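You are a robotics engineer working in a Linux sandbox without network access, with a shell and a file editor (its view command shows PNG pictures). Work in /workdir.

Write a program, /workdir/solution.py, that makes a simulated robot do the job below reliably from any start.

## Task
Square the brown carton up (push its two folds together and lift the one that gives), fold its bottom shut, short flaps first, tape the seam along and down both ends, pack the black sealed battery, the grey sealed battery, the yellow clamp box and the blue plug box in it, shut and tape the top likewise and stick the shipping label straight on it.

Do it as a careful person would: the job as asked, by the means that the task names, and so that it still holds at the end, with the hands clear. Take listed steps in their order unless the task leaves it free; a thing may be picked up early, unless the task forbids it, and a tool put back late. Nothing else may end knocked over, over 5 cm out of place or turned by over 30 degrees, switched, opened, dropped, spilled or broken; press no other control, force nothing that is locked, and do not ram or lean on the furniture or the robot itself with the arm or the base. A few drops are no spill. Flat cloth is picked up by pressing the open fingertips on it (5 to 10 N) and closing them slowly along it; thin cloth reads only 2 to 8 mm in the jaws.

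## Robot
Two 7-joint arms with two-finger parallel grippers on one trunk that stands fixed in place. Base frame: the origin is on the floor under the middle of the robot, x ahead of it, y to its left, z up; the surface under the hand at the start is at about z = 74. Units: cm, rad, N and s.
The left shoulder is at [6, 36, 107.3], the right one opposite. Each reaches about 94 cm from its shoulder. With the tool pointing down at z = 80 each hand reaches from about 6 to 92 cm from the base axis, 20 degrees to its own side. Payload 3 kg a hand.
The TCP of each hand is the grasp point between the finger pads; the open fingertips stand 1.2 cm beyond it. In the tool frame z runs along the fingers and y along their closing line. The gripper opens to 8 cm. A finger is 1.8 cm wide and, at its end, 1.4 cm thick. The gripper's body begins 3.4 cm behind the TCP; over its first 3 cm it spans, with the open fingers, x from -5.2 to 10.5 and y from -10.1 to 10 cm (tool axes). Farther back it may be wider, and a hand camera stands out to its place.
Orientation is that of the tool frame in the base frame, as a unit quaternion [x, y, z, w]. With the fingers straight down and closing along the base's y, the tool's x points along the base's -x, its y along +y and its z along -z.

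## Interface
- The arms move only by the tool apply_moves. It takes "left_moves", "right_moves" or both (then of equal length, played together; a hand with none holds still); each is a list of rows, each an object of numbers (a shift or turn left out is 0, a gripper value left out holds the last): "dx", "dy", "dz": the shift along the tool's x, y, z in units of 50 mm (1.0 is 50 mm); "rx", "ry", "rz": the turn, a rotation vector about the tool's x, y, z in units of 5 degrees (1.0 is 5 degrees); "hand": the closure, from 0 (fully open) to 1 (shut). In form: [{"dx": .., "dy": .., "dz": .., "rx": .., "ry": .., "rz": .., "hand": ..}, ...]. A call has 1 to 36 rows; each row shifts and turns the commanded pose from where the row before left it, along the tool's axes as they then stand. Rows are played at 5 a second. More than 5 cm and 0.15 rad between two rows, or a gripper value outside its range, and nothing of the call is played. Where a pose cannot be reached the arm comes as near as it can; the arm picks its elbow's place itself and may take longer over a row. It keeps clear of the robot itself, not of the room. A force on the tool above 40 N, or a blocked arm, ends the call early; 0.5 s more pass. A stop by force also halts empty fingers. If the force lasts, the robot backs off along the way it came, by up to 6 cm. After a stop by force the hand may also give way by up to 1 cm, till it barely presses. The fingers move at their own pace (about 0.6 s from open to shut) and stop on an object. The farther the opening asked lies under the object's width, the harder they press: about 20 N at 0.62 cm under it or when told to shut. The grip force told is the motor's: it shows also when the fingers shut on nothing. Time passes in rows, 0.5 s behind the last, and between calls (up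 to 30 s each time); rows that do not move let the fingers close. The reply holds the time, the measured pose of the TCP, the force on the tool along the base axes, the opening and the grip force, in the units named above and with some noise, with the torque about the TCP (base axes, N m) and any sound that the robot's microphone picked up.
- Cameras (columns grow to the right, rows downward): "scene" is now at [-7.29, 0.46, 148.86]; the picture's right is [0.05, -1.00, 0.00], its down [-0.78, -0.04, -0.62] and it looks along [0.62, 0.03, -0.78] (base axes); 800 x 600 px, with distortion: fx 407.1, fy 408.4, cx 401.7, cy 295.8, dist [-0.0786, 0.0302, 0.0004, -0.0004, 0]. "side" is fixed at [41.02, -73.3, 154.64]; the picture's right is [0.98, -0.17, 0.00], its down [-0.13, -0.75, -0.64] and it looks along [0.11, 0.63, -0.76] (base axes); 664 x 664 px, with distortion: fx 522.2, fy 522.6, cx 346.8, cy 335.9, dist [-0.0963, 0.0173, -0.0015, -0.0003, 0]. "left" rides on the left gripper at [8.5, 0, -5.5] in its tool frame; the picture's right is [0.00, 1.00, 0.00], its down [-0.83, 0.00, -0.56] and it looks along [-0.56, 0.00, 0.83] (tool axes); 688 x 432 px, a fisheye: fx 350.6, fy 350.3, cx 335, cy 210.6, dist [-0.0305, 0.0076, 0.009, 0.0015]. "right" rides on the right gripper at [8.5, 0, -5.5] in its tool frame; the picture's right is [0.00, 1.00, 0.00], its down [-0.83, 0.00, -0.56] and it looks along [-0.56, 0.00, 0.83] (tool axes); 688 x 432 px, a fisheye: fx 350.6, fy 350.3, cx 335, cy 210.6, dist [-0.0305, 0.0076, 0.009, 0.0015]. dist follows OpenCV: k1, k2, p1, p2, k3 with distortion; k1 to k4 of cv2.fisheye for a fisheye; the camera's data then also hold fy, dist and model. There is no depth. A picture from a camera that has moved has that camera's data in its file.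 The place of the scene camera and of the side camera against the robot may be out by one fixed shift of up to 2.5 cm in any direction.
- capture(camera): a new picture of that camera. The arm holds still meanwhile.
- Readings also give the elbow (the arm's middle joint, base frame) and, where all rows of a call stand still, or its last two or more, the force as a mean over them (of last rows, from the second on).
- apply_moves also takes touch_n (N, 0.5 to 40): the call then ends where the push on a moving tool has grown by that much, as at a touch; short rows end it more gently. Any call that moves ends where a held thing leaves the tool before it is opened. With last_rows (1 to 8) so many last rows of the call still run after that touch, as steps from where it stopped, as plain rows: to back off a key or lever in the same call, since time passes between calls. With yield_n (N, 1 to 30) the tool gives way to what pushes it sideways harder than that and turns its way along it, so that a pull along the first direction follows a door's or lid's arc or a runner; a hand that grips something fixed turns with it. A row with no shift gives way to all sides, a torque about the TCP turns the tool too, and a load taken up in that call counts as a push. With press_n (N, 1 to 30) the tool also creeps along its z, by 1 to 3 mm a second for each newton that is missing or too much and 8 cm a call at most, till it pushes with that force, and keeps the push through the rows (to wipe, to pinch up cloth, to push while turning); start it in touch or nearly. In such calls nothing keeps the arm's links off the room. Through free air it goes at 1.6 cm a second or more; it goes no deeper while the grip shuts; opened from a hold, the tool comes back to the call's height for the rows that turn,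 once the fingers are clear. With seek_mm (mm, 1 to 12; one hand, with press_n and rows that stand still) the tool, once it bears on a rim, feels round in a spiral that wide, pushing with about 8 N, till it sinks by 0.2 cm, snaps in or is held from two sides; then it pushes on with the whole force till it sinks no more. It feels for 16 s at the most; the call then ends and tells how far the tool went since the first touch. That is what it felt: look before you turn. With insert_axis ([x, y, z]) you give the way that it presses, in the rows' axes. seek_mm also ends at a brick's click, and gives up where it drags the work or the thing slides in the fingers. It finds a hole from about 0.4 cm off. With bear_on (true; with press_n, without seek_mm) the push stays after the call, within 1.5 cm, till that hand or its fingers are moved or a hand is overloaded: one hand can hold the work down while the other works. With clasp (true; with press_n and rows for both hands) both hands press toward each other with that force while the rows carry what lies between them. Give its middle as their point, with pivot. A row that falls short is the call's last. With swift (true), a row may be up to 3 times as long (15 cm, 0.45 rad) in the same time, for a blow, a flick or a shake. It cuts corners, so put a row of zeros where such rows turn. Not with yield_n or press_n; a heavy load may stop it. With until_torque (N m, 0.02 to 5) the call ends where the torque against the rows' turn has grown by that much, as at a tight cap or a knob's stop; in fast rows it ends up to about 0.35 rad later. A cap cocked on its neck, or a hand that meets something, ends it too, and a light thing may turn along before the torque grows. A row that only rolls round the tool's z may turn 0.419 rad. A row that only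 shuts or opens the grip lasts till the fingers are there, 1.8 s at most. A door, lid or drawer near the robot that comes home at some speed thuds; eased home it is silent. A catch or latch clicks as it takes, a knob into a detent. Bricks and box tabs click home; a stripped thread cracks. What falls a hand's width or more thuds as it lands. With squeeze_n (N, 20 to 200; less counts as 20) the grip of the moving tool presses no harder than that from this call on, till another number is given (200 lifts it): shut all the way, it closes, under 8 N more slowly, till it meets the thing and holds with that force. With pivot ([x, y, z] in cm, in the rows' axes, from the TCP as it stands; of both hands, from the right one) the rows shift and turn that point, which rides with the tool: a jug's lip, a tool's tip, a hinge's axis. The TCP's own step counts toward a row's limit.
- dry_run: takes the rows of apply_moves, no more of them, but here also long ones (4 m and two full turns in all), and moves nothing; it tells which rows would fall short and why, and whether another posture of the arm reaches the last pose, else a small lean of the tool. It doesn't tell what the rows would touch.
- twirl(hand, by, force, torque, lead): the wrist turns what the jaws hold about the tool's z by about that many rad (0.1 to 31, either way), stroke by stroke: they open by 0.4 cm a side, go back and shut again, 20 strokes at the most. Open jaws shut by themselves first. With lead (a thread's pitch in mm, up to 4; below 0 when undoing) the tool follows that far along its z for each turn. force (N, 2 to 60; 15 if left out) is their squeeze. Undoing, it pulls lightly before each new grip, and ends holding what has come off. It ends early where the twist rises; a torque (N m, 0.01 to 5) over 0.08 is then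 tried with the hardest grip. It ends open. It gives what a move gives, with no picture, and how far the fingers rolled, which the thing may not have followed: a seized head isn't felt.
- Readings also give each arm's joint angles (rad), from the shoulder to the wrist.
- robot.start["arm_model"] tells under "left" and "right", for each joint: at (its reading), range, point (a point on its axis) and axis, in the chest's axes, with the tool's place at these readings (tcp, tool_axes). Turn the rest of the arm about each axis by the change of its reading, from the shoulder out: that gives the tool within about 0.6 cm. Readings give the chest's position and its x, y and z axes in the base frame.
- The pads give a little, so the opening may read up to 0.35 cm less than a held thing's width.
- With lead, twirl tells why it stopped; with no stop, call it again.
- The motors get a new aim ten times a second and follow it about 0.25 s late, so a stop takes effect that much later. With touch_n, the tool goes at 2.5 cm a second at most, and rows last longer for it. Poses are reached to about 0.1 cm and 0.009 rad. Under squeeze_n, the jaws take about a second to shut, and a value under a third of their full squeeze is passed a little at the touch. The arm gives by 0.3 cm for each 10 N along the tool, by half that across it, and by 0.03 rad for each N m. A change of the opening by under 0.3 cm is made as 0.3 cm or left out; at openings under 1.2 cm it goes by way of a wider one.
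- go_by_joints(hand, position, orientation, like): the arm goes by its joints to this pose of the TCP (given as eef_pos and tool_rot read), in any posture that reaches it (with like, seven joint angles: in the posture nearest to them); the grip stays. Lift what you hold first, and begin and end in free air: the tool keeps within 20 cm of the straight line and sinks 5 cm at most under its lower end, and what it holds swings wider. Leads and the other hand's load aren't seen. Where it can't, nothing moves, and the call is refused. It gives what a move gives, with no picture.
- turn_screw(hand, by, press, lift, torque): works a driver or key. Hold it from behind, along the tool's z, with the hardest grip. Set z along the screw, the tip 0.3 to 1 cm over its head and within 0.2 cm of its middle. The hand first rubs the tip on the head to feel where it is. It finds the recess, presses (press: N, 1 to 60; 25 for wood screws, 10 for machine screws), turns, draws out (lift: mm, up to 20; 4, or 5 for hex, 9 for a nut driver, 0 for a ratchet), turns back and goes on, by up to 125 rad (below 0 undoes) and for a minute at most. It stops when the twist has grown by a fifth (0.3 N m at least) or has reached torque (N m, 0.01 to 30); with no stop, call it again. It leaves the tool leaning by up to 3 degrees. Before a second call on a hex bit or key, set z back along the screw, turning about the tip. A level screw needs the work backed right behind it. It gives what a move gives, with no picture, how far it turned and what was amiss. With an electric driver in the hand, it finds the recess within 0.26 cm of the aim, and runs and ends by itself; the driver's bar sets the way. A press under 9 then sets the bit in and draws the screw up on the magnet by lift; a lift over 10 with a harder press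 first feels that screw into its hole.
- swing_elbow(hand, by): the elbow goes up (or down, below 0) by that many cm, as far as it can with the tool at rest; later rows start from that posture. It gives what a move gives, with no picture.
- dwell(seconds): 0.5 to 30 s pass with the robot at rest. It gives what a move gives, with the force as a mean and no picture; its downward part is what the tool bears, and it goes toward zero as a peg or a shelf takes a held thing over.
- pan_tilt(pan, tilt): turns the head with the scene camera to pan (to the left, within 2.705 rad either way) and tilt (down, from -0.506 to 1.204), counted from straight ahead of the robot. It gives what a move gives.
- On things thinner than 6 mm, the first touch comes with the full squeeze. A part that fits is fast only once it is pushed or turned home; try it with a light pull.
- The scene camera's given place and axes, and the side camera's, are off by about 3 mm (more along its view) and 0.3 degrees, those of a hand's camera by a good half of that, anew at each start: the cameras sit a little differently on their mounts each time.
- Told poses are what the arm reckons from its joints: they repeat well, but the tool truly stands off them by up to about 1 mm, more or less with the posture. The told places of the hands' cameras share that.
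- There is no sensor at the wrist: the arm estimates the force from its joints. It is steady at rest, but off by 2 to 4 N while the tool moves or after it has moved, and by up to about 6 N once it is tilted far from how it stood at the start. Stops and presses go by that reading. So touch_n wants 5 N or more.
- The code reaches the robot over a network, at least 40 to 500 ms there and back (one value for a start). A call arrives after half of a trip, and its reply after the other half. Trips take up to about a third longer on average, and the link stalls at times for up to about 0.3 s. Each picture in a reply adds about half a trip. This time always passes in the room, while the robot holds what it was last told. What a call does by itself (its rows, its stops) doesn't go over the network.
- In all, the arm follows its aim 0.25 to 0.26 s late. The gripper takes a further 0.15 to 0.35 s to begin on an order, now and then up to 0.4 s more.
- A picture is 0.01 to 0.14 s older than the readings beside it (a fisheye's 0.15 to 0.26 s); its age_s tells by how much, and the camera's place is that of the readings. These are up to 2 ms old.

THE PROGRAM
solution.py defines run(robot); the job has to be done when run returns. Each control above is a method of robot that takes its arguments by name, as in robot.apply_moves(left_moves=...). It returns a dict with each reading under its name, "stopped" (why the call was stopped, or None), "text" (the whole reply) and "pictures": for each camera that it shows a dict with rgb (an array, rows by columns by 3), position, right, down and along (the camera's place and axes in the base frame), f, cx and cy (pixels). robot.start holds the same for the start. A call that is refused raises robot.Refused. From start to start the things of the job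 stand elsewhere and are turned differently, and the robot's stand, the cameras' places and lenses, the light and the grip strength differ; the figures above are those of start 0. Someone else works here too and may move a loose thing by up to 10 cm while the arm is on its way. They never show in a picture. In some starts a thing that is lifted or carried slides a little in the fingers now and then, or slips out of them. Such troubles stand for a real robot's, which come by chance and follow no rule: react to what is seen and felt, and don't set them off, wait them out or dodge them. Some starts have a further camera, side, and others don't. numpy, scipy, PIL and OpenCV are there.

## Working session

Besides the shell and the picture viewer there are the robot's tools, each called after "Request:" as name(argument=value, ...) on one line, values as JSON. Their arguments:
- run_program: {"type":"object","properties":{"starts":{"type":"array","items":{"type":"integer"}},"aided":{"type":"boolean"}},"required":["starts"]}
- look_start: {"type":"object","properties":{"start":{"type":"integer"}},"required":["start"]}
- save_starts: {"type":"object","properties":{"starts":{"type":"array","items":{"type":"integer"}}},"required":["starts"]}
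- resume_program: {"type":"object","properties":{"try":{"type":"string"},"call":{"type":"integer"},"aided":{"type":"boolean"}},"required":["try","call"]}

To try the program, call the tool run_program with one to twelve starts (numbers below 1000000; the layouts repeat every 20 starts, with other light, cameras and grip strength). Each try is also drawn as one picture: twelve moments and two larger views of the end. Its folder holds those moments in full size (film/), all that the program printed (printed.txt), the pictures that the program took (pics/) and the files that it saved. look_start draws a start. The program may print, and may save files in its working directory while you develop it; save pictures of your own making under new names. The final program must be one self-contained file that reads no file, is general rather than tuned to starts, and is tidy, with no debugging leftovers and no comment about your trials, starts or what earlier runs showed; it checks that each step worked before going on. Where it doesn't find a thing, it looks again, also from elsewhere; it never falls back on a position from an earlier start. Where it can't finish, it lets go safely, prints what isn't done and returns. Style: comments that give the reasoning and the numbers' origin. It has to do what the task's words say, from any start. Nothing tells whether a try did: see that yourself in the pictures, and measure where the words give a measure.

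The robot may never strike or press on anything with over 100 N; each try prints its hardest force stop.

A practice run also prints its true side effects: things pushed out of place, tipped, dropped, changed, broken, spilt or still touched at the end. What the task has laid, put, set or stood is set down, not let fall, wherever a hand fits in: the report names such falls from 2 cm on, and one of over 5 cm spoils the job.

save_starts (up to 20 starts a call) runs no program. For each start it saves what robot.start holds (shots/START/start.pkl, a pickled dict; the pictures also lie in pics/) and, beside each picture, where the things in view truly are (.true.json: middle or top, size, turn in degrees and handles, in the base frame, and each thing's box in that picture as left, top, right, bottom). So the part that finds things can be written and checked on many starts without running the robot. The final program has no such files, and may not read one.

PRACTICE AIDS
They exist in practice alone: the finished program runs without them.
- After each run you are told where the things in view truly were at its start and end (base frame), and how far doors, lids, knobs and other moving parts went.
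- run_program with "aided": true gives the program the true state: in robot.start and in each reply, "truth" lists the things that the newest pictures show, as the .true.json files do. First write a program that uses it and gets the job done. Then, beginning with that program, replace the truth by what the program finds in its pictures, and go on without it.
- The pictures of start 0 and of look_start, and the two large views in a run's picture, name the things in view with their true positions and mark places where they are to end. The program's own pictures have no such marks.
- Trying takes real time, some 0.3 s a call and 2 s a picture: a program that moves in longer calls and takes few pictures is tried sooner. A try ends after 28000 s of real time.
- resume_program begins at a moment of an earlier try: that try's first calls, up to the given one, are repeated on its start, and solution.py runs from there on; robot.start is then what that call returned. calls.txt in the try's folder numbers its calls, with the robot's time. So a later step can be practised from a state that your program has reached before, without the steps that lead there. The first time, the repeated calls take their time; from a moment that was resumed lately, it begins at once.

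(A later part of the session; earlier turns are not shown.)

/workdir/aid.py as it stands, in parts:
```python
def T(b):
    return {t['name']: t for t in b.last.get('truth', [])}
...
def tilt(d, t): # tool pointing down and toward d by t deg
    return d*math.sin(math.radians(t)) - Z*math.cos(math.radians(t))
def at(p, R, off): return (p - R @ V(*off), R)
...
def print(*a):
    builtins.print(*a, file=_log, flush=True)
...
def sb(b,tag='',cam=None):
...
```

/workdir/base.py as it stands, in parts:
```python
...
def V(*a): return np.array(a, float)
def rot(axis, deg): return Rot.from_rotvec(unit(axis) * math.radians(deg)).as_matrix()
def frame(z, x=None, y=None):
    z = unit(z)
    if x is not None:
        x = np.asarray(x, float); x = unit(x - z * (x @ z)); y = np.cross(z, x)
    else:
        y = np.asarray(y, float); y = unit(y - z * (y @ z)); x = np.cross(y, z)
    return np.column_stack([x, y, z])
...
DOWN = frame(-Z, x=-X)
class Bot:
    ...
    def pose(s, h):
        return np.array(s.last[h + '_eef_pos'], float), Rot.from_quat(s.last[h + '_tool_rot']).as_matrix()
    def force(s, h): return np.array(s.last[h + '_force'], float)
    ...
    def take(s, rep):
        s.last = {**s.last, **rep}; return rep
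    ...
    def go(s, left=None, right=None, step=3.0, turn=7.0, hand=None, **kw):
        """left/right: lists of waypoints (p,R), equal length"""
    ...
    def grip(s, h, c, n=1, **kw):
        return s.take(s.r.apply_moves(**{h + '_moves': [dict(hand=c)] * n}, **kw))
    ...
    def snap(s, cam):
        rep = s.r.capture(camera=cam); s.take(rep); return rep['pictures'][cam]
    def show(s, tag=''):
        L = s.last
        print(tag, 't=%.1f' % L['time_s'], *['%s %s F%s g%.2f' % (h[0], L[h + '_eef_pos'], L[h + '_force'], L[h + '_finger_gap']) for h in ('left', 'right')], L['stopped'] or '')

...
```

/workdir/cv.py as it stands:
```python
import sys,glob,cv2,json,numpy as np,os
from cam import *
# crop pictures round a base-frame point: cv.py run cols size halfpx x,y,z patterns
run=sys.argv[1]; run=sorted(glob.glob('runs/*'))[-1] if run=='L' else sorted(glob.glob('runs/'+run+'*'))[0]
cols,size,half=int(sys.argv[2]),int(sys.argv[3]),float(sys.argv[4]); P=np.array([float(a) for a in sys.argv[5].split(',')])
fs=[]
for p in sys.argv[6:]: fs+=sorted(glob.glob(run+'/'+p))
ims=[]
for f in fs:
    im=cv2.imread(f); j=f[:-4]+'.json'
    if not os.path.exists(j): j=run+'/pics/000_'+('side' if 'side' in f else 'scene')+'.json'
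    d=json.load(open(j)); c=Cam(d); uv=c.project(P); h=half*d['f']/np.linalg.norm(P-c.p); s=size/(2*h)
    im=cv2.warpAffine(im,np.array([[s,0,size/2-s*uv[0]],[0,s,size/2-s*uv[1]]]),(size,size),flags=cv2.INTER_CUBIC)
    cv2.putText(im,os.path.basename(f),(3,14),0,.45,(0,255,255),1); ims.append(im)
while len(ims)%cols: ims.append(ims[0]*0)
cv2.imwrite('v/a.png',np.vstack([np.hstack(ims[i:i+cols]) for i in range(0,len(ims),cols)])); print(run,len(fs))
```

View /workdir/v/a.png

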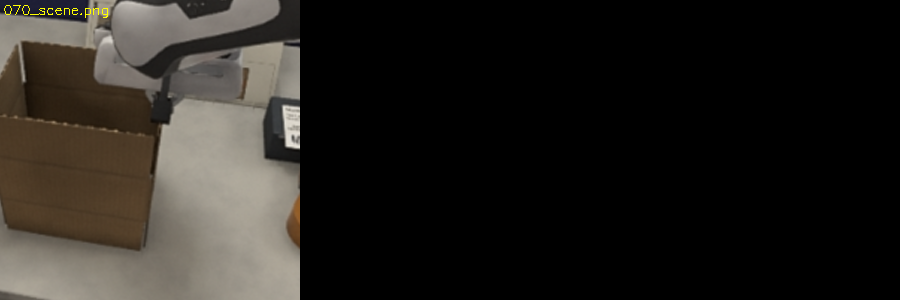

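```bash
cd /workdir && cat >> aid.py <<'EOF'
def box(b):
    for k in range(5):
        t=T(b)
        if 'brown carton inside' in t: t=t['brown carton inside']; return V(t['top'][0],t['top'][1],74), t['yaw']
        g=lambda n:V(*t['brown carton'+n]['centre'])
        for a,c in ((' left wall',' right wall'),('',' back wall')):
            if 'brown carton'+a in t and 'brown carton'+c in t and 'brown carton' in t:
                m=(g(a)+g(c))/2; return V(m[0],m[1],74), t['brown carton']['yaw']
        b.snap(['side','right','left','scene','scene'][k])
EOF
cat base.py camlib.py aid.py e9.py > solution.py
```

```text
(no output)
```

Request:
resume_program(try="019_start5", call=49, aided=true)

```text
start 5: the program ran to its end; ended at 152 s after 21 calls; force stops 6, the hardest at 56 N; side effects: pk carton left bottom is still touched; picture: runs/023_start5/film.png
truly, at the start (base frame, cm): brown carton middle [49.0, 13.3, 74.2], turned -86.0 degrees; black sealed battery middle [53.5, 33.4, 76.9], turned 175.0 degrees; brown carton inside top [44.5, 13.0, 82.8], turned -86.0 degrees; grey sealed battery middle [73.4, 32.6, 76.9], turned -49.0 degrees; yellow clamp box middle [46.4, 51.3, 76.0], turned 40.0 degrees; blue plug box middle [70.5, 16.9, 76.2], turned -33.0 degrees; shipping label middle [70.5, -25.0, 81.5], turned -90.0 degrees; brown carton back top flap middle [59.5, -3.0, 75.2], turned to 0.0 degrees (shut 90.0, open 0.0); brown carton back wall middle [50.1, -3.6, 75.2], turned to 178.0 degrees (shut 90.0, open 0.0); brown carton front top flap middle [58.3, 13.9, 74.2], turned to 0.0 degrees (shut 90.0, open 0.0); brown carton left top flap middle [57.7, 17.4, 74.9], turned to 0.0 degrees (shut 90.0, open 0.0); brown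 carton back bottom flap middle [40.7, -4.2, 75.2], turned to 0.0 degrees (shut 90.0, open 0.0); brown carton left wall middle [48.8, 16.8, 74.9], turned to 2.0 degrees (shut 90.0, open 0.0); label feeder middle [73.1, -25.0, 77.7], turned -90.0 degrees; carton leaflet middle [92.9, 0.0, 87.3], turned -90.0 degrees; brown carton front bottom flap middle [39.6, 12.7, 74.2], turned to 0.0 degrees (shut 90.0, open 0.0)
truly, at the end (base frame, cm): brown carton middle [50.5, -4.8, 87.7], turned 0.0 degrees; black sealed battery middle [76.0, 48.1, 76.9], turned 180.0 degrees; brown carton inside top [50.5, 3.8, 92.2], turned 0.0 degrees; grey sealed battery middle [73.4, 32.6, 76.9], turned -49.0 degrees; yellow clamp box middle [46.4, 51.3, 76.0], turned 40.0 degrees; blue plug box middle [70.5, 16.9, 76.2], turned -33.0 degrees; shipping label middle [70.5, -25.0, 81.5], turned -90.0 degrees; brown carton left bottom flap middle [42.9, 3.7, 93.1], turned to 79.6 degrees (shut 90.0, open 0.0); brown carton left wall middle [38.7, 3.9, 87.6], turned to 87.8 degrees (shut 90.0, open 0.0); brown carton back bottom flap middle [51.2, 12.5, 97.1], turned to 0.0 degrees (shut 90.0, open 0.0); brown carton front bottom flap middle [50.4, -4.9, 97.1], turned to -1.1 degrees (shut 90.0, open 0.0); brown carton left top flap middle [38.8, 3.9, 78.6], turned to 0.2 degrees (shut 90.0, open 0.0); brown carton back wall middle [51.3, 12.5, 87.7], turned to 92.2 degrees (shut 90.0, open 0.0); brown carton right bottom flap middle [59.7, 3.9, 95.2], turned to 49.5 degrees (shut 90.0, open 0.0); brown carton back top flap middle [51.3, 12.4, 78.3], turned to 1.8 degrees (shut 90.0, open 0.0); brown carton front top flap middle [50.5, -4.8, 78.3], turned to 0.5 degrees (shut 90.0, open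 0.0)
truly, parts that move: brown carton back top flap turns from 90 (shut) to 0 (open) degrees: 0 at the start, -0.5 to 3.8 on the way, 1.8 at the end; brown carton back wall turns from 90 (shut) to 0 (open) degrees: 178 at the start, 89.1 to 178 on the way, 92.2 at the end; brown carton front top flap turns from 90 (shut) to 0 (open) degrees: 0 at the start, -1.5 to 2.1 on the way, 0.5 at the end; brown carton left top flap turns from 90 (shut) to 0 (open) degrees: 0 at the start, 0 to 0.2 on the way, 0.2 at the end; brown carton back bottom flap turns from 90 (shut) to 0 (open) degrees: 0 at the start, 0 to 0 on the way, 0 at the end; brown carton left wall turns from 90 (shut) to 0 (open) degrees: 2 at the start, 2 to 90.8 on the way, 87.8 at the end; brown carton front bottom flap turns from 90 (shut) to 0 (open) degrees: 0 at the start, -1.1 to 0 on the way, -1.1 at the end; brown carton right wall turns from 90 (shut) to 0 (open) degrees: 90.1 at the start, 89.7 to 90.9 on the way, 89.7 at the end
```

```bash
cd /workdir && cat runs/023_*/log.txt | cut -c1-250; python3 cv.py L 3 300 24 50,4,90 'pics/*[1-9]*_scene.png'
```

```text
start  | [-1.4, -0.2, 0.6] [-1.0, 0.3, -0.6] 
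yaw B[50.2, 4.1, 92.1] y-1 | [-0.2, 1.0, 0.6] [-1.0, 0.9, -1.6] 
free B[50.2, 4.1, 92.1] y-1 | [0.0, 0.4, 0.2] [-1.2, 0.4, -1.7] 
45 B[44.5, 4.0, 92.1] y1 rb=2 | [0.4, 0.4, -1.1] [-0.4, -1.4, -0.7] 
90 B[44.5, 4.1, 92.4] y1 kt=1 rb=54 | [-0.7, -0.4, -0.2] [-1.3, -0.4, 15.8] 
110 B[44.6, 4.3, 92.4] y2 ft=-2 kt=3 rb=81 | [0.5, 0.9, 0.4] [-2.3, 0.3, 5.2] row 4 (right hand): F passed its limit at 46 N (the reading
120 B[45.1, 4.4, 92.6] y3 ft=-1 kt=4 rb=83 | [0.2, -0.5, 0.8] [-1.3, -1.0, 7.0] row 4 (right hand): F passed its limit at 52 N (the reading
held B[45.1, 4.4, 92.6] y3 ft=-1 kt=4 rb=83 | [-0.2, -0.3, 1.1] [-2.2, -1.3, 6.5] 
up B[44.7, 3.6, 92.1] y2 rb=50 | [-0.1, 0.0, 0.7] [-1.4, -0.4, -1.6] 
45 B[50.1, 3.6, 92.1] y2 lb=2 rb=50 w=87 | [0.3, 0.6, -0.9] [-1.9, -0.2, -0.6] 
90 B[50.6, 3.9, 92.1] y1 kt=2 lb=18 rb=50 w=87 | [0.8, -0.2, -0.6] [0.1, 0.4, 3.8] row 6 (right hand): F passed its limit at 43 N (the reading
110 B[50.5, 3.8, 92.1] y0 fb=-1 kt=2 lb=79 rb=50 w=87 | [-0.7, 1.2, 0.4] [-0.4, -0.4, 5.3] row 7 (right hand): F passed its limit at 51 N (the reading
120 B[50.7, 4.0, 92.1] y0 fb=-1 ft=-1 kt=2 lb=80 rb=50 w=87 | [-1.2, 0.7, 0.0] [0.2, -0.7, 7.4] row 4 (right hand): F passed its limit at 56 N (the reading
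held B[50.7, 4.0, 92.1] y0 fb=-1 ft=-1 kt=2 lb=80 rb=50 w=87 | [0.2, 0.7, 0.3] [1.1, -1.4, 6.4] 
up B[50.5, 3.8, 92.2] y0 fb=-1 kt=2 lb=80 rb=50 w=87 | [-0.9, 0.3, -0.1] [-0.8, 0.4, 6.7] 
runs/023_start5 3
```

View /workdir/v/a.png

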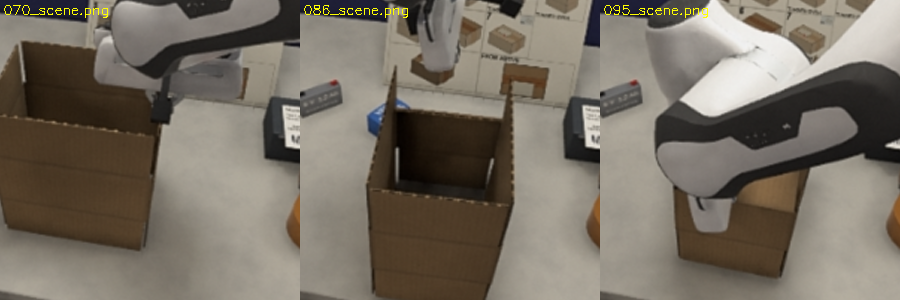

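```bash
cd /workdir && cat > e9.py <<'EOF'
def run(robot):
    b = Bot(robot); b.snap('scene'); c,yaw=box(b); sb(b,'start')
    p=c+8.68*X; R0=frame(-Z,x=-Y); c2=V(50,4,74); HL=18.65; H=18.3
    b.go(right=[(p+29.5*Z,R0),(p+25.6*Z,R0)],hand=.5,step=3,turn=8); b.grip('right',1,squeeze_n=30); sb(b,'pinch')
    def Q(a,h=25.6): q=rot(Z,-a); return (c+(c2-c)*min(1,a/90)+q@(p-c)+h*Z,q@R0)
    b.go(right=[Q(a) for a in list(range(15,91,15))],step=2.5,turn=5); sb(b,'yaw')
    c=c2; hinge=c-8.68*Y+HL*Z; p0,R0=Q(90)
    def B(a): q=rot(X,a); return (hinge+q@(p0-hinge)-.1*Z,q@R0)
    for a in (20,40,60): b.go(right=B(a),step=1,turn=4); sb(b,'out %d'%a)
    R=frame(tilt(-Y,15),x=-Y); b.grip('left',1)
    for s in (1,-1):
        def F(a,r):
            a=math.radians(a); q=c+s*X*(12.17-r*math.sin(a)+.17*math.cos(a))+(H+r*math.cos(a)+.17*math.sin(a))*Z-1.5*Y
            return at(q+s*X*1.3,R,(-.9,0,1.2))
        b.go(left=[(F(-15,8)[0]+3*Z,R),F(-12,7.5)],step=3,turn=8)
        b.go(left=[F(a,r) for a,r in ((0,7.3),(15,7.2),(30,7),(45,6.8))],step=1.2); sb(b,45)
        b.go(left=[F(a,r) for a,r in ((60,6.8),(75,7),(90,7.3))],step=1.2); sb(b,90)
        for a,r in ((100,7.7),(110,8.1),(117,8.4)):
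            r=b.go(left=F(a,r),step=.5,touch_n=12); sb(b,a)
            if r['stopped']: break
        b.take(robot.dwell(seconds=8 if s==1 else 3)); sb(b,'held')
        b.go(left=[F(a,r) for a,r in ((90,7.3),(70,7),(50,9),(30,12))],step=1.5); sb(b,'up','scene')
EOF
cat base.py camlib.py aid.py e9.py > solution.py
```

```text
(no output)
```

Request:
resume_program(try="019_start5", call=47, aided=true)

```text
start 5: the program ran to its end; ended at 158 s after 24 calls; force stops 2, the hardest at 43 N; side effects: pk carton back bottom is still touched; picture: runs/024_start5/film.png
truly, at the start (base frame, cm): brown carton middle [49.0, 13.3, 74.2], turned -86.0 degrees; black sealed battery middle [53.5, 33.4, 76.9], turned 175.0 degrees; brown carton inside top [44.5, 13.0, 82.8], turned -86.0 degrees; grey sealed battery middle [73.4, 32.6, 76.9], turned -49.0 degrees; yellow clamp box middle [46.4, 51.3, 76.0], turned 40.0 degrees; blue plug box middle [70.5, 16.9, 76.2], turned -33.0 degrees; shipping label middle [70.5, -25.0, 81.5], turned -90.0 degrees; brown carton back top flap middle [59.5, -3.0, 75.2], turned to 0.0 degrees (shut 90.0, open 0.0); brown carton back wall middle [50.1, -3.6, 75.2], turned to 178.0 degrees (shut 90.0, open 0.0); brown carton front top flap middle [58.3, 13.9, 74.2], turned to 0.0 degrees (shut 90.0, open 0.0); brown carton left top flap middle [57.7, 17.4, 74.9], turned to 0.0 degrees (shut 90.0, open 0.0); brown carton back bottom flap middle [40.7, -4.2, 75.2], turned to 0.0 degrees (shut 90.0, open 0.0); brown carton left wall middle [48.8, 16.8, 74.9], turned to 2.0 degrees (shut 90.0, open 0.0); label feeder middle [73.1, -25.0, 77.7], turned -90.0 degrees; carton leaflet middle [92.9, 0.0, 87.3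], turned -90.0 degrees; brown carton front bottom flap middle [39.6, 12.7, 74.2], turned to 0.0 degrees (shut 90.0, open 0.0)
truly, at the end (base frame, cm): brown carton middle [69.2, 3.5, 99.4], turned 177.0 degrees; black sealed battery middle [76.0, 48.1, 76.9], turned 180.0 degrees; brown carton inside top [68.9, -4.8, 94.3], turned 177.0 degrees; grey sealed battery middle [73.4, 32.6, 76.9], turned -49.0 degrees; yellow clamp box middle [46.4, 51.3, 76.0], turned 40.0 degrees; blue plug box middle [71.6, 18.2, 76.2], turned -20.0 degrees; shipping label middle [70.5, -25.0, 81.5], turned -90.0 degrees; brown carton back bottom flap middle [61.4, -12.1, 91.2], turned to 6.9 degrees (shut 90.0, open 0.0); brown carton right bottom flap middle [52.8, -7.3, 97.2], turned to -1.3 degrees (shut 90.0, open 0.0); brown carton back wall middle [61.9, -4.4, 85.8], turned to 114.9 degrees (shut 90.0, open 0.0); brown carton right wall middle [53.4, 0.3, 92.4], turned to 65.1 degrees (shut 90.0, open 0.0); brown carton front bottom flap middle [68.7, -4.4, 104.3], turned to 0.1 degrees (shut 90.0, open 0.0); brown carton left bottom flap middle [77.3, -8.8, 97.4], turned to -1.3 degrees (shut 90.0, open 0.0); brown carton right top flap middle [53.9, 7.9, 87.7], turned to 0.2 degrees (shut 90.0, open 0.0); brown carton left wall middle [77.7, -1.2, 92.7], turned to 65.1 degrees (shut 90.0, open 0.0); brown carton back top flap middle [62.4, 3.6, 80.9], turned to 0.5 degrees (shut 90.0, open 0.0)
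truly, parts that move: brown carton back top flap turns from 90 (shut) to 0 (open) degrees: 0 at the start, -0.3 to 1 on the way, 0.5 at the end; brown carton back wall turns from 90 (shut) to 0 (open) degrees: 178 at the start, 58.9 to 178 on the way, 114.9 at the end; brown carton front top flap turns from 90 (shut) to 0 (open) degrees: 0 at the start, -1.2 to 0.2 on the way, -1.2 at the end; brown carton left top flap turns from 90 (shut) to 0 (open) degrees: 0 at the start, -0.1 to 0.2 on the way, -0.1 at the end; brown carton back bottom flap turns from 90 (shut) to 0 (open) degrees: 0 at the start, -4.6 to 36 on the way, 6.9 at the end; brown carton left wall turns from 90 (shut) to 0 (open) degrees: 2 at the start, 2 to 121.1 on the way, 65.1 at the end; brown carton front bottom flap turns from 90 (shut) to 0 (open) degrees: 0 at the start, 0 to 0.1 on the way, 0.1 at the end; brown carton right wall turns from 90 (shut) to 0 (open) degrees: 90.1 at the start, 65.1 to 121.1 on the way, 65.1 at the end
```

```bash
cd /workdir && cat runs/024_*/log.txt | cut -c1-250; python3 cv.py L 3 300 24 50,4,90 'pics/*[1-9]*_scene.png'
```

```text
start  | [0.5, 0.6, 0.1] [-0.1, 0.7, -0.1] 
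pinch  | [0.2, 1.1, -0.6] [-2.0, -0.7, -0.8] 
yaw B[50.4, 4.1, 92.1] y-180 w=88 | [-0.1, 1.1, 0.7] [-2.6, -1.2, 2.2] 
out 20 B[60.7, 2.5, 93.9] y180 TILT105 kb=-4 w=87 | [-0.5, 0.9, 1.6] [-3.2, -0.8, 1.5] 
out 40 B[60.8, 1.6, 96.0] y180 TILT125 kb=-4 w=87 | [-1.1, 0.9, 1.0] [-0.5, -0.2, 0.3] 
out 60 B[60.8, 0.0, 97.9] y-180 TILT145 kb=-5 w=86 | [-1.2, 1.3, 0.0] [-0.8, 0.6, -0.5] 
45 B[56.2, -5.3, 93.3] y180 TILT140 kb=36 lb=-8 rb=-1 w=104 | [-6.0, 23.3, 20.2] [4.0, -23.4, -14.5] 
90 B[55.4, -5.2, 92.3] y180 TILT139 kb=29 lb=-7 rb=-1 w=108 | [-0.8, 6.5, 2.7] [0.2, -4.3, -0.4] row 3 (left hand): F passed its limit at 40 N (the readings
100 B[55.0, -5.1, 91.6] y178 TILT136 kb=22 lb=-6 rb=-1 w=111 | [-2.7, 5.0, 5.6] [1.2, -4.7, -0.2] row 5 (left hand): F changed by as much as was asked; the c
held B[55.0, -5.1, 91.6] y178 TILT136 kb=21 lb=-6 rb=-1 w=111 | [-2.7, 6.2, 5.9] [0.8, -6.8, 0.2] 
up B[53.4, -5.6, 90.6] y175 TILT136 ft=-1 kb=17 lb=-7 rb=-1 rt=1 w=121 | [-1.9, 4.9, 6.1] [2.7, -5.8, -0.2] 
45 B[61.9, -3.5, 95.2] y178 TILT146 kb=7 kt=1 lb=-1 rb=-1 rt=1 w=88 | [-0.5, 1.9, 2.5] [-0.9, -1.0, -0.3] 
90 B[68.9, -4.8, 94.4] y177 TILT148 kb=7 lb=-1 rb=-1 w=65 | [-1.5, 0.0, 1.7] [0.4, -0.2, -0.4] 
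100 B[68.9, -4.8, 94.3] y177 TILT148 kb=7 lb=-1 rb=-1 w=65 | [-0.5, -0.3, 2.8] [-1.4, -0.6, -0.5] 
110 B[68.9, -4.8, 94.3] y177 TILT148 kb=7 lb=-1 rb=-1 w=65 | [0.3, 0.0, 0.8] [-1.4, -0.5, -0.3] 
117 B[68.9, -4.8, 94.3] y177 TILT148 kb=7 lb=-1 rb=-1 w=65 | [0.4, 0.3, 2.1] [-1.4, -0.5, -0.5] 
held B[68.9, -4.8, 94.3] y177 TILT148 kb=7 lb=-1 rb=-1 w=65 | [0.5, 0.5, 2.0] [-1.7, -0.5, -0.4] 
up B[68.9, -4.8, 94.3] y177 kb=7 lb=-1 rb=-1 w=65 | [-0.5, -0.3, -0.5] [-0.5, 0.1, -0.4] 
runs/024_start5 3
```

View /workdir/v/a.png

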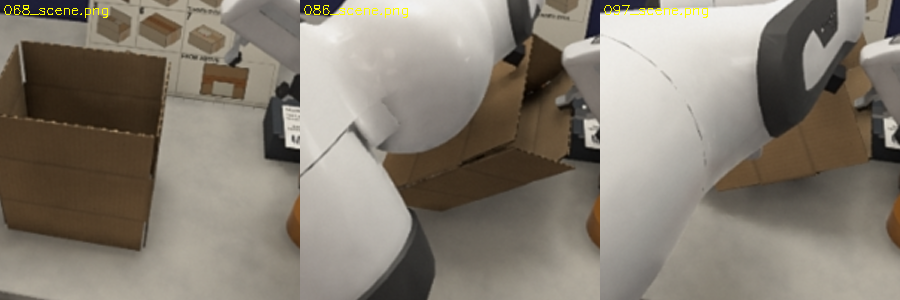

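```bash
cd /workdir && sed -n 47,54p runs/024_start5/calls.txt | tr '\n' ';'; cat > e9.py <<'EOF'
def run(robot):
    b = Bot(robot); b.snap('scene'); b.snap('side'); HL=18.65; H=18.3
    b.grip('right',.6); b.go(right=(b.cmd['right'][0]+5*Z,None)); c,yaw=box(b); sb(b,'start')
    def S(sg,a,r=6.6):
        a=math.radians(a); R=frame(tilt(-sg*Y,12),x=sg*Y)
        return at(c+sg*Y*(8.68+r*math.sin(a)-.18*math.cos(a))+Z*(HL+r*math.cos(a)+.18*math.sin(a)),R,(.9,0,1.2))
    def SS(seq): return dict(left=[S(1,*a) for a in seq],right=[S(-1,*a) for a in seq])
    b.go(left=(c+16*Y+33*Z,frame(tilt(-Y,12),x=Y-X)),right=(c-12*Y+33*Z,frame(tilt(Y,12),x=-Y)),hand=.6,step=4.5,turn=8)
    b.go(**SS([(-7,11),(-12,6.8)]),step=2); sb(b,'in'); b.show()
    b.go(**SS([(0,),(15,),(30,)]),step=1); sb(b,30)
    b.go(**SS([(45,),(60,)]),step=1); sb(b,60)
    b.take(robot.dwell(seconds=5)); sb(b,'held')
    b.go(**SS([(40,),(20,),(15,9),(20,14)]),step=2); sb(b,'free','scene')
    b.go(right=(c-28*Y+32*Z,frame(tilt(Y,10),x=-Y-X)),left=[(c+12*Y+33*Z,DOWN)],hand=1,step=4.5,turn=8)
    c,yaw=box(b); R=frame(tilt(-Y,15),x=-Y)
    for s in (1,-1):
        def F(a,r=8.6,dz=0):
            a=math.radians(a); q=c+s*X*(12.17-r*math.sin(a))+(H+r*math.cos(a)+dz)*Z-.3*Y
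            return at(q,R,(-.9,0,1.2))
        b.go(left=[F(0,12),F(0,9.3)],step=3,turn=8)
        b.go(left=F(0,8),step=.25,touch_n=7); b.show('touch'); dz=(b.pose('left')[0]-F(0)[0])[2]; print(dz)
        for a in (10,25,45,70,90):
            r=b.go(left=[F(a-4,8.6,dz-.3),F(a,8.6,dz-.3)],step=.8); sb(b,a)
            if r['stopped']: return
        for a in (100,110,118):
            r=b.go(left=F(a,8.6,dz-.3+(a-90)*.02),step=.5,touch_n=15); sb(b,a)
            if r['stopped']: break
        b.take(robot.dwell(seconds=8 if s==1 else 3)); sb(b,'held')
        b.go(left=[F(a,r) for a,r in ((90,8.6),(70,8.6),(50,10),(30,13))],step=1.5); sb(b,'up','scene')
        c,yaw=box(b)
EOF
cat base.py camlib.py aid.py e9.py > solution.py
```

```text
47 101.1 s apply_moves;48 101.2 s capture;49 104.7 s apply_moves;50 107.5 s apply_moves;51 112.3 s apply_moves;52 115.1 s apply_moves;53 116.8 s apply_moves;54 118.5 s apply_moves;
```

Request:
resume_program(try="024_start5", call=51, aided=true)

```text
start 5: the program ran to its end; ended at 185 s after 38 calls; force stops 0; side effects: none; picture: runs/025_start5/film.png
truly, at the start (base frame, cm): brown carton middle [49.0, 13.3, 74.2], turned -86.0 degrees; black sealed battery middle [53.5, 33.4, 76.9], turned 175.0 degrees; brown carton inside top [44.5, 13.0, 82.8], turned -86.0 degrees; grey sealed battery middle [73.4, 32.6, 76.9], turned -49.0 degrees; yellow clamp box middle [46.4, 51.3, 76.0], turned 40.0 degrees; blue plug box middle [70.5, 16.9, 76.2], turned -33.0 degrees; shipping label middle [70.5, -25.0, 81.5], turned -90.0 degrees; brown carton back top flap middle [59.5, -3.0, 75.2], turned to 0.0 degrees (shut 90.0, open 0.0); brown carton back wall middle [50.1, -3.6, 75.2], turned to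 178.0 degrees (shut 90.0, open 0.0); brown carton front top flap middle [58.3, 13.9, 74.2], turned to 0.0 degrees (shut 90.0, open 0.0); brown carton left top flap middle [57.7, 17.4, 74.9], turned to 0.0 degrees (shut 90.0, open 0.0); brown carton back bottom flap middle [40.7, -4.2, 75.2], turned to 0.0 degrees (shut 90.0, open 0.0); brown carton left wall middle [48.8, 16.8, 74.9], turned to 2.0 degrees (shut 90.0, open 0.0); label feeder middle [73.1, -25.0, 77.7], turned -90.0 degrees; carton leaflet middle [92.9, 0.0, 87.3], turned -90.0 degrees; brown carton front bottom flap middle [39.6, 12.7, 74.2], turned to 0.0 degrees (shut 90.0, open 0.0)
truly, at the end (base frame, cm): brown carton middle [50.3, 12.8, 87.6], turned 180.0 degrees; black sealed battery middle [76.0, 48.1, 76.9], turned 180.0 degrees; brown carton inside top [50.3, 4.1, 92.1], turned 180.0 degrees; grey sealed battery middle [73.4, 32.6, 76.9], turned -49.0 degrees; yellow clamp box middle [46.4, 51.3, 76.0], turned 40.0 degrees; blue plug box middle [70.5, 16.9, 76.2], turned -33.0 degrees; shipping label middle [70.5, -25.0, 81.5], turned -90.0 degrees; brown carton right bottom flap middle [42.0, 4.1, 93.8], turned to 69.7 degrees (shut 90.0, open 0.0); brown carton back bottom flap middle [49.9, -6.9, 96.4], turned to -32.3 degrees (shut 90.0, open 0.0); brown carton front bottom flap middle [50.4, 15.1, 96.4], turned to -32.2 degrees (shut 90.0, open 0.0); brown carton left bottom flap middle [58.2, 4.2, 93.6], turned to 73.0 degrees (shut 90.0, open 0.0); brown carton right wall middle [37.9, 4.2, 87.6], turned to 88.5 degrees (shut 90.0, open 0.0); brown carton back wall middle [49.9, -4.5, 87.6], turned to 91.5 degrees (shut 90.0, open 0.0); brown carton left wall middle [62.3, 4.1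, 87.6], turned to 88.5 degrees (shut 90.0, open 0.0); brown carton right top flap middle [37.9, 4.2, 78.7], turned to -0.0 degrees (shut 90.0, open 0.0); brown carton back top flap middle [49.9, -4.5, 78.3], turned to 0.2 degrees (shut 90.0, open 0.0)
truly, parts that move: brown carton back top flap turns from 90 (shut) to 0 (open) degrees: 0 at the start, -0.3 to 1.4 on the way, 0.2 at the end; brown carton back wall turns from 90 (shut) to 0 (open) degrees: 178 at the start, 89.9 to 178 on the way, 91.5 at the end; brown carton front top flap turns from 90 (shut) to 0 (open) degrees: 0 at the start, -0.2 to 1.3 on the way, 1.3 at the end; brown carton left top flap turns from 90 (shut) to 0 (open) degrees: 0 at the start, 0 to 0.2 on the way, 0.2 at the end; brown carton back bottom flap turns from 90 (shut) to 0 (open) degrees: 0 at the start, -59.3 to 0 on the way, -32.3 at the end; brown carton left wall turns from 90 (shut) to 0 (open) degrees: 2 at the start, 2 to 90.1 on the way, 88.5 at the end; brown carton front bottom flap turns from 90 (shut) to 0 (open) degrees: 0 at the start, -58.9 to 0 on the way, -32.2 at the end; brown carton right wall turns from 90 (shut) to 0 (open) degrees: 90.1 at the start, 88.5 to 90.1 on the way, 88.5 at the end
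```

```bash
cd /workdir && cat runs/025_*/log.txt | cut -c1-250; python3 cv.py L 4 300 24 50,4,90 'pics/*[1-9]*_scene.png'
```

```text
start B[50.5, 4.1, 92.1] y-180 w=88 | [0.2, 1.0, 0.8] [-0.7, -0.3, -1.6] 
in B[50.5, 4.1, 92.1] y-180 w=88 | [-1.5, -0.3, 0.4] [-1.6, 0.4, -1.0] 
 t=121.1 l [50.49, 10.47, 100.68] F[-1.5, -0.3, 0.4] g3.19 r [50.48, -2.4, 100.57] F[-1.6, 0.4, -1.0] g3.22 
30 B[50.4, 4.1, 92.1] y180 fb=-29 kb=-28 w=88 | [-1.4, -5.2, 2.8] [-1.7, 5.4, 1.6] 
60 B[50.4, 4.1, 92.1] y180 fb=-59 kb=-59 w=88 | [0.1, -5.5, 5.4] [-0.3, 4.1, 3.8] 
held B[50.4, 4.1, 92.1] y180 fb=-59 kb=-59 w=88 | [0.3, -4.9, 4.8] [-0.4, 4.0, 3.1] 
free B[50.4, 4.1, 92.1] y180 fb=-32 kb=-32 w=88 | [0.2, 0.7, 1.2] [-1.2, -0.5, -1.1] 
touch t=140.8 l [62.61, 3.26, 102.28] F[0.0, 0.4, 1.9] g0.00 r [50.41, -23.91, 106.02] F[-1.4, 0.4, 0.1] g0.00 stopped in row 6 (left hand): the force on the tool changed by as much as was asked; the commanded pose now lies on the row's line, as far 
-0.012048132139156564
10 B[50.4, 4.1, 92.1] y180 fb=-32 kb=-32 lb=10 w=88 | [1.2, 1.3, 7.2] [-1.3, 0.3, 0.0] 
25 B[50.4, 4.0, 92.1] y180 fb=-32 kb=-32 lb=25 w=88 | [1.2, 0.4, 6.8] [-1.2, 0.3, -0.9] 
45 B[50.4, 3.9, 92.1] y180 fb=-32 kb=-32 kt=1 lb=47 w=88 | [-2.7, 0.7, 7.6] [-1.2, 0.3, -0.8] 
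70 B[50.6, 3.8, 92.1] y180 fb=-32 kb=-32 kt=1 lb=73 w=88 | [-0.5, 1.6, 4.2] [-1.3, 0.3, -0.9] 
90 B[50.4, 3.9, 92.1] y180 fb=-32 kb=-32 kt=1 lb=93 | [-1.1, 1.1, 3.1] [-1.4, 0.4, -0.8] 
100 B[50.4, 3.9, 92.1] y180 fb=-32 kb=-32 kt=1 lb=103 w=88 | [1.3, 1.2, 3.5] [-1.3, 0.3, -0.8] 
110 B[50.5, 3.9, 92.1] y180 fb=-32 kb=-32 kt=1 lb=114 w=88 | [0.8, 0.8, 4.6] [-1.1, 0.4, -0.8] 
118 B[50.5, 3.8, 92.1] y180 fb=-32 kb=-32 kt=1 lb=122 w=88 | [-0.8, -0.8, 3.6] [-1.5, 0.5, -0.1] 
held B[50.5, 3.8, 92.1] y180 fb=-32 kb=-32 kt=1 lb=122 w=88 | [-0.6, -0.7, 3.2] [-1.4, 0.6, -0.1] 
up B[50.7, 3.8, 92.1] y180 fb=-32 kb=-32 lb=73 w=88 | [-1.0, 0.7, 0.2] [-1.1, 0.1, -0.6] 
touch t=167.3 l [38.51, 2.99, 102.29] F[-1.0, 0.6, 1.7] g0.00 r [50.41, -23.91, 106.02] F[-0.7, -0.1, -1.0] g0.00 stopped in row 6 (left hand): the force on the tool changed by as much as was asked; the commanded pose now lies on the row's line, as f
-0.0020481321391514484
10 B[50.7, 3.9, 92.1] y180 fb=-32 kb=-32 lb=73 rb=10 w=88 | [-2.1, -0.7, 9.0] [-0.7, -0.1, -1.0] 
25 B[50.7, 4.0, 92.1] y180 fb=-32 kb=-32 lb=73 rb=25 w=88 | [-1.6, -0.3, 7.5] [-1.2, -0.4, -0.7] 
45 B[50.7, 4.1, 92.1] y180 fb=-32 kb=-32 lb=73 rb=47 w=88 | [0.7, 0.0, 7.0] [-0.4, 0.0, -0.3] 
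70 B[50.5, 4.1, 92.1] y180 fb=-32 kb=-32 lb=73 rb=73 w=88 | [-1.6, 0.4, 3.0] [-0.6, -0.4, 0.0] 
90 B[50.6, 4.1, 92.1] y180 fb=-32 kb=-32 lb=73 rb=93 w=88 | [-1.9, 1.0, 4.2] [-0.3, -0.1, -0.3] 
100 B[50.6, 4.1, 92.1] y180 fb=-32 kb=-32 lb=73 rb=103 w=88 | [-2.1, -0.5, 4.5] [-0.4, -0.2, -0.2] 
110 B[50.6, 4.1, 92.1] y180 fb=-32 kb=-32 lb=80 rb=113 w=88 | [0.1, -0.3, 3.7] [-0.3, -0.1, -0.3] 
118 B[50.6, 4.1, 92.1] y180 fb=-32 ft=1 kb=-32 lb=87 rb=120 | [2.6, -0.2, 3.7] [-0.4, -0.1, -0.2] 
held B[50.6, 4.1, 92.1] y180 fb=-32 ft=1 kb=-32 lb=87 rb=121 | [1.8, 0.3, 4.0] [-0.2, -0.3, -0.1] 
up B[50.3, 4.1, 92.1] y180 fb=-32 kb=-32 lb=73 rb=70 w=88 | [0.3, 1.2, 0.7] [-0.5, -0.2, -0.1] 
runs/025_start5 4
```

View /workdir/v/a.png

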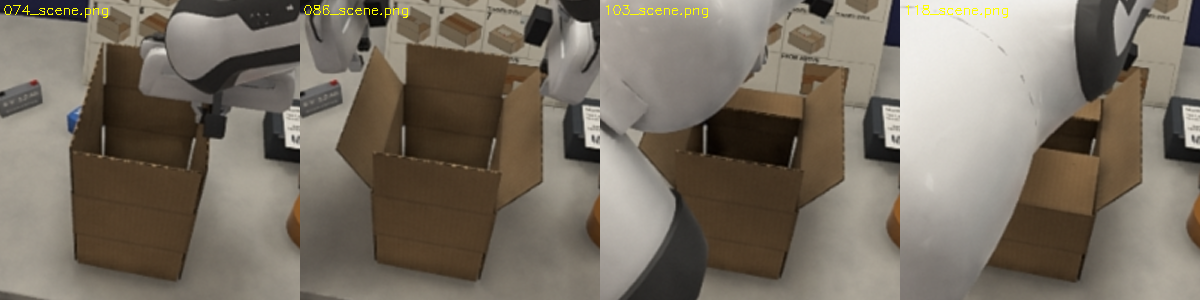

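```bash
cd /workdir && tail -3 runs/025_start5/calls.txt | tr '\n' ';'; cat > e9.py <<'EOF'
def run(robot):
    b = Bot(robot); b.snap('side'); HL=18.65; H=18.3
    b.go(left=[(V(45,16,108),frame(-Z,x=-X-Y)),(V(50,26,108),frame(tilt(-Y,10),x=-X+Y))],step=4.5,turn=8); b.snap('scene'); c,yaw=box(b); sb(b,'start')
    def S(sg,a,r=7,t=40):
        a=math.radians(a); R=frame(tilt(-sg*Y,t),x=sg*Y)
        return at(c+sg*Y*(8.68-r*math.sin(a)+.18*math.cos(a))+Z*(HL+r*math.cos(a)+.18*math.sin(a)),R,(-.9 if a<math.radians(90-t) else .9,0,1.2))
    def SS(seq): return dict(left=[S(1,*a) for a in seq],right=[S(-1,*a) for a in seq])
    b.go(**SS([(-45,14),(-45,7.6)]),hand=.6,step=4,turn=8); sb(b,'out')
    b.go(**SS([(-30,7.5),(-15,7.3),(0,7.1)]),step=1); sb(b,0)
    for a in (8,14,20,26,35,48):
        r=b.go(**SS([(a,)]),step=.4); sb(b,a)
        if abs(b.force('left')[1])>22: break
    else:
        b.go(**SS([(52,6),(70,6),(88,6)]),step=1); sb(b,88)
        b.take(robot.dwell(seconds=6)); sb(b,'held','scene')
        b.go(**SS([(70,6),(52,6),(30,7),(10,10),(0,16)]),step=2); sb(b,'free')
    b.snap('scene')
EOF
cat base.py camlib.py aid.py e9.py > solution.py
```

```text
87 181.8 s dwell;88 184.8 s apply_moves;89 184.9 s capture;
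```

Request:
resume_program(try="025_start5", call=89, aided=true)

```text
start 5: the program ran to its end; ended at 197 s after 9 calls; force stops 0; side effects: pk carton back bottom is still touched; pk carton front bottom is still touched; picture: runs/026_start5/film.png
truly, at the start (base frame, cm): brown carton middle [49.0, 13.3, 74.2], turned -86.0 degrees; black sealed battery middle [53.5, 33.4, 76.9], turned 175.0 degrees; brown carton inside top [44.5, 13.0, 82.8], turned -86.0 degrees; grey sealed battery middle [73.4, 32.6, 76.9], turned -49.0 degrees; yellow clamp box middle [46.4, 51.3, 76.0], turned 40.0 degrees; blue plug box middle [70.5, 16.9, 76.2], turned -33.0 degrees; shipping label middle [70.5, -25.0, 81.5], turned -90.0 degrees; brown carton back top flap middle [59.5, -3.0, 75.2], turned to 0.0 degrees (shut 90.0, open 0.0); brown carton back wall middle [50.1, -3.6, 75.2], turned to 178.0 degrees (shut 90.0, open 0.0); brown carton front top flap middle [58.3, 13.9, 74.2], turned to 0.0 degrees (shut 90.0, open 0.0); brown carton left top flap middle [57.7, 17.4, 74.9], turned to 0.0 degrees (shut 90.0, open 0.0); brown carton back bottom flap middle [40.7, -4.2, 75.2], turned to 0.0 degrees (shut 90.0, open 0.0); brown carton left wall middle [48.8, 16.8, 74.9], turned to 2.0 degrees (shut 90.0, open 0.0); label feeder middle [73.1, -25.0, 77.7], turned -90.0 degrees; carton leaflet middle [92.9, 0.0, 87.3], turned -90.0 degrees; brown carton front bottom flap middle [39.6, 12.7, 74.2], turned to 0.0 degrees (shut 90.0, open 0.0)
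truly, at the end (base frame, cm): brown carton middle [50.7, 12.9, 87.6], turned -180.0 degrees; black sealed battery middle [76.0, 48.1, 76.9], turned 180.0 degrees; brown carton inside top [50.7, 4.3, 92.1], turned -180.0 degrees; grey sealed battery middle [73.4, 32.6, 76.9], turned -49.0 degrees; yellow clamp box middle [46.4, 51.3, 76.0], turned 40.0 degrees; blue plug box middle [70.5, 16.9, 76.2], turned -33.0 degrees; shipping label middle [70.5, -25.0, 81.5], turned -90.0 degrees; brown carton back bottom flap middle [50.7, -3.9, 97.0], turned to 7.1 degrees (shut 90.0, open 0.0); brown carton front bottom flap middle [50.7, 12.4, 97.0], turned to 7.5 degrees (shut 90.0, open 0.0); brown carton back wall middle [50.7, -4.4, 87.6], turned to 90.1 degrees (shut 90.0, open 0.0); brown carton right bottom flap middle [42.6, 4.2, 93.8], turned to 70.1 degrees (shut 90.0, open 0.0); brown carton left bottom flap middle [58.8, 4.3, 93.6], turned to 73.0 degrees (shut 90.0, open 0.0); brown carton left wall middle [62.9, 4.3, 87.6], turned to 89.9 degrees (shut 90.0, open 0.0); brown carton right wall middle [38.5, 4.2, 87.6], turned to 89.9 degrees (shut 90.0, open 0.0); brown carton back top flap middle [50.7, -4.5, 78.3], turned to -0.1 degrees (shut 90.0, open 0.0); brown carton front top flap middle [50.7, 12.8, 78.3], turned to 1.2 degrees (shut 90.0, open 0.0)
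truly, parts that move: brown carton back top flap turns from 90 (shut) to 0 (open) degrees: 0 at the start, -0.3 to 1.4 on the way, -0.1 at the end; brown carton back wall turns from 90 (shut) to 0 (open) degrees: 178 at the start, 90.1 to 178 on the way, 90.1 at the end; brown carton front top flap turns from 90 (shut) to 0 (open) degrees: 0 at the start, -0.2 to 1.3 on the way, 1.2 at the end; brown carton left top flap turns from 90 (shut) to 0 (open) degrees: 0 at the start, 0 to 0.2 on the way, 0.2 at the end; brown carton back bottom flap turns from 90 (shut) to 0 (open) degrees: 0 at the start, -59.3 to 7.1 on the way, 7.1 at the end; brown carton left wall turns from 90 (shut) to 0 (open) degrees: 2 at the start, 2 to 89.9 on the way, 89.9 at the end; brown carton front bottom flap turns from 90 (shut) to 0 (open) degrees: 0 at the start, -58.9 to 7.5 on the way, 7.5 at the end; brown carton right bottom flap turns from 90 (shut) to 0 (open) degrees: -0 at the start, -0 to 120.6 on the way, 70.1 at the end
```

```bash
cd /workdir && cat runs/026_*/log.txt | cut -c1-250; python3 cv.py L 3 300 24 50,4,90 'pics/*[1-9]*_scene.png'
```

```text
start B[50.3, 4.1, 92.1] y180 fb=-32 ft=1 kb=-32 lb=73 rb=70 w=88 | [-0.3, 0.1, 1.3] [-1.2, 0.2, -1.1] 
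out B[50.3, 4.1, 92.1] y180 fb=-32 ft=1 kb=-32 lb=73 rb=70 w=88 | [0.0, 0.4, 0.4] [-0.3, -0.1, -1.1] 
0 B[50.5, 4.1, 92.1] y-180 ft=1 lb=73 rb=70 w=88 | [-0.2, 2.9, 0.4] [-0.7, -2.1, 0.0] 
8 B[50.4, 4.2, 92.1] y180 fb=7 ft=1 kb=6 lb=73 rb=70 | [-1.2, 4.9, 1.8] [0.1, -3.0, -2.3] 
14 B[50.6, 4.2, 92.1] y-180 fb=8 ft=1 kb=7 lb=73 rb=70 | [-0.5, 21.1, 1.9] [-1.2, -22.1, 2.9] 
20 B[50.7, 4.3, 92.1] y-180 fb=8 ft=1 kb=7 lb=73 rb=70 | [-3.8, 38.1, 5.4] [-4.1, -38.7, 9.9] 
runs/026_start5 3
```

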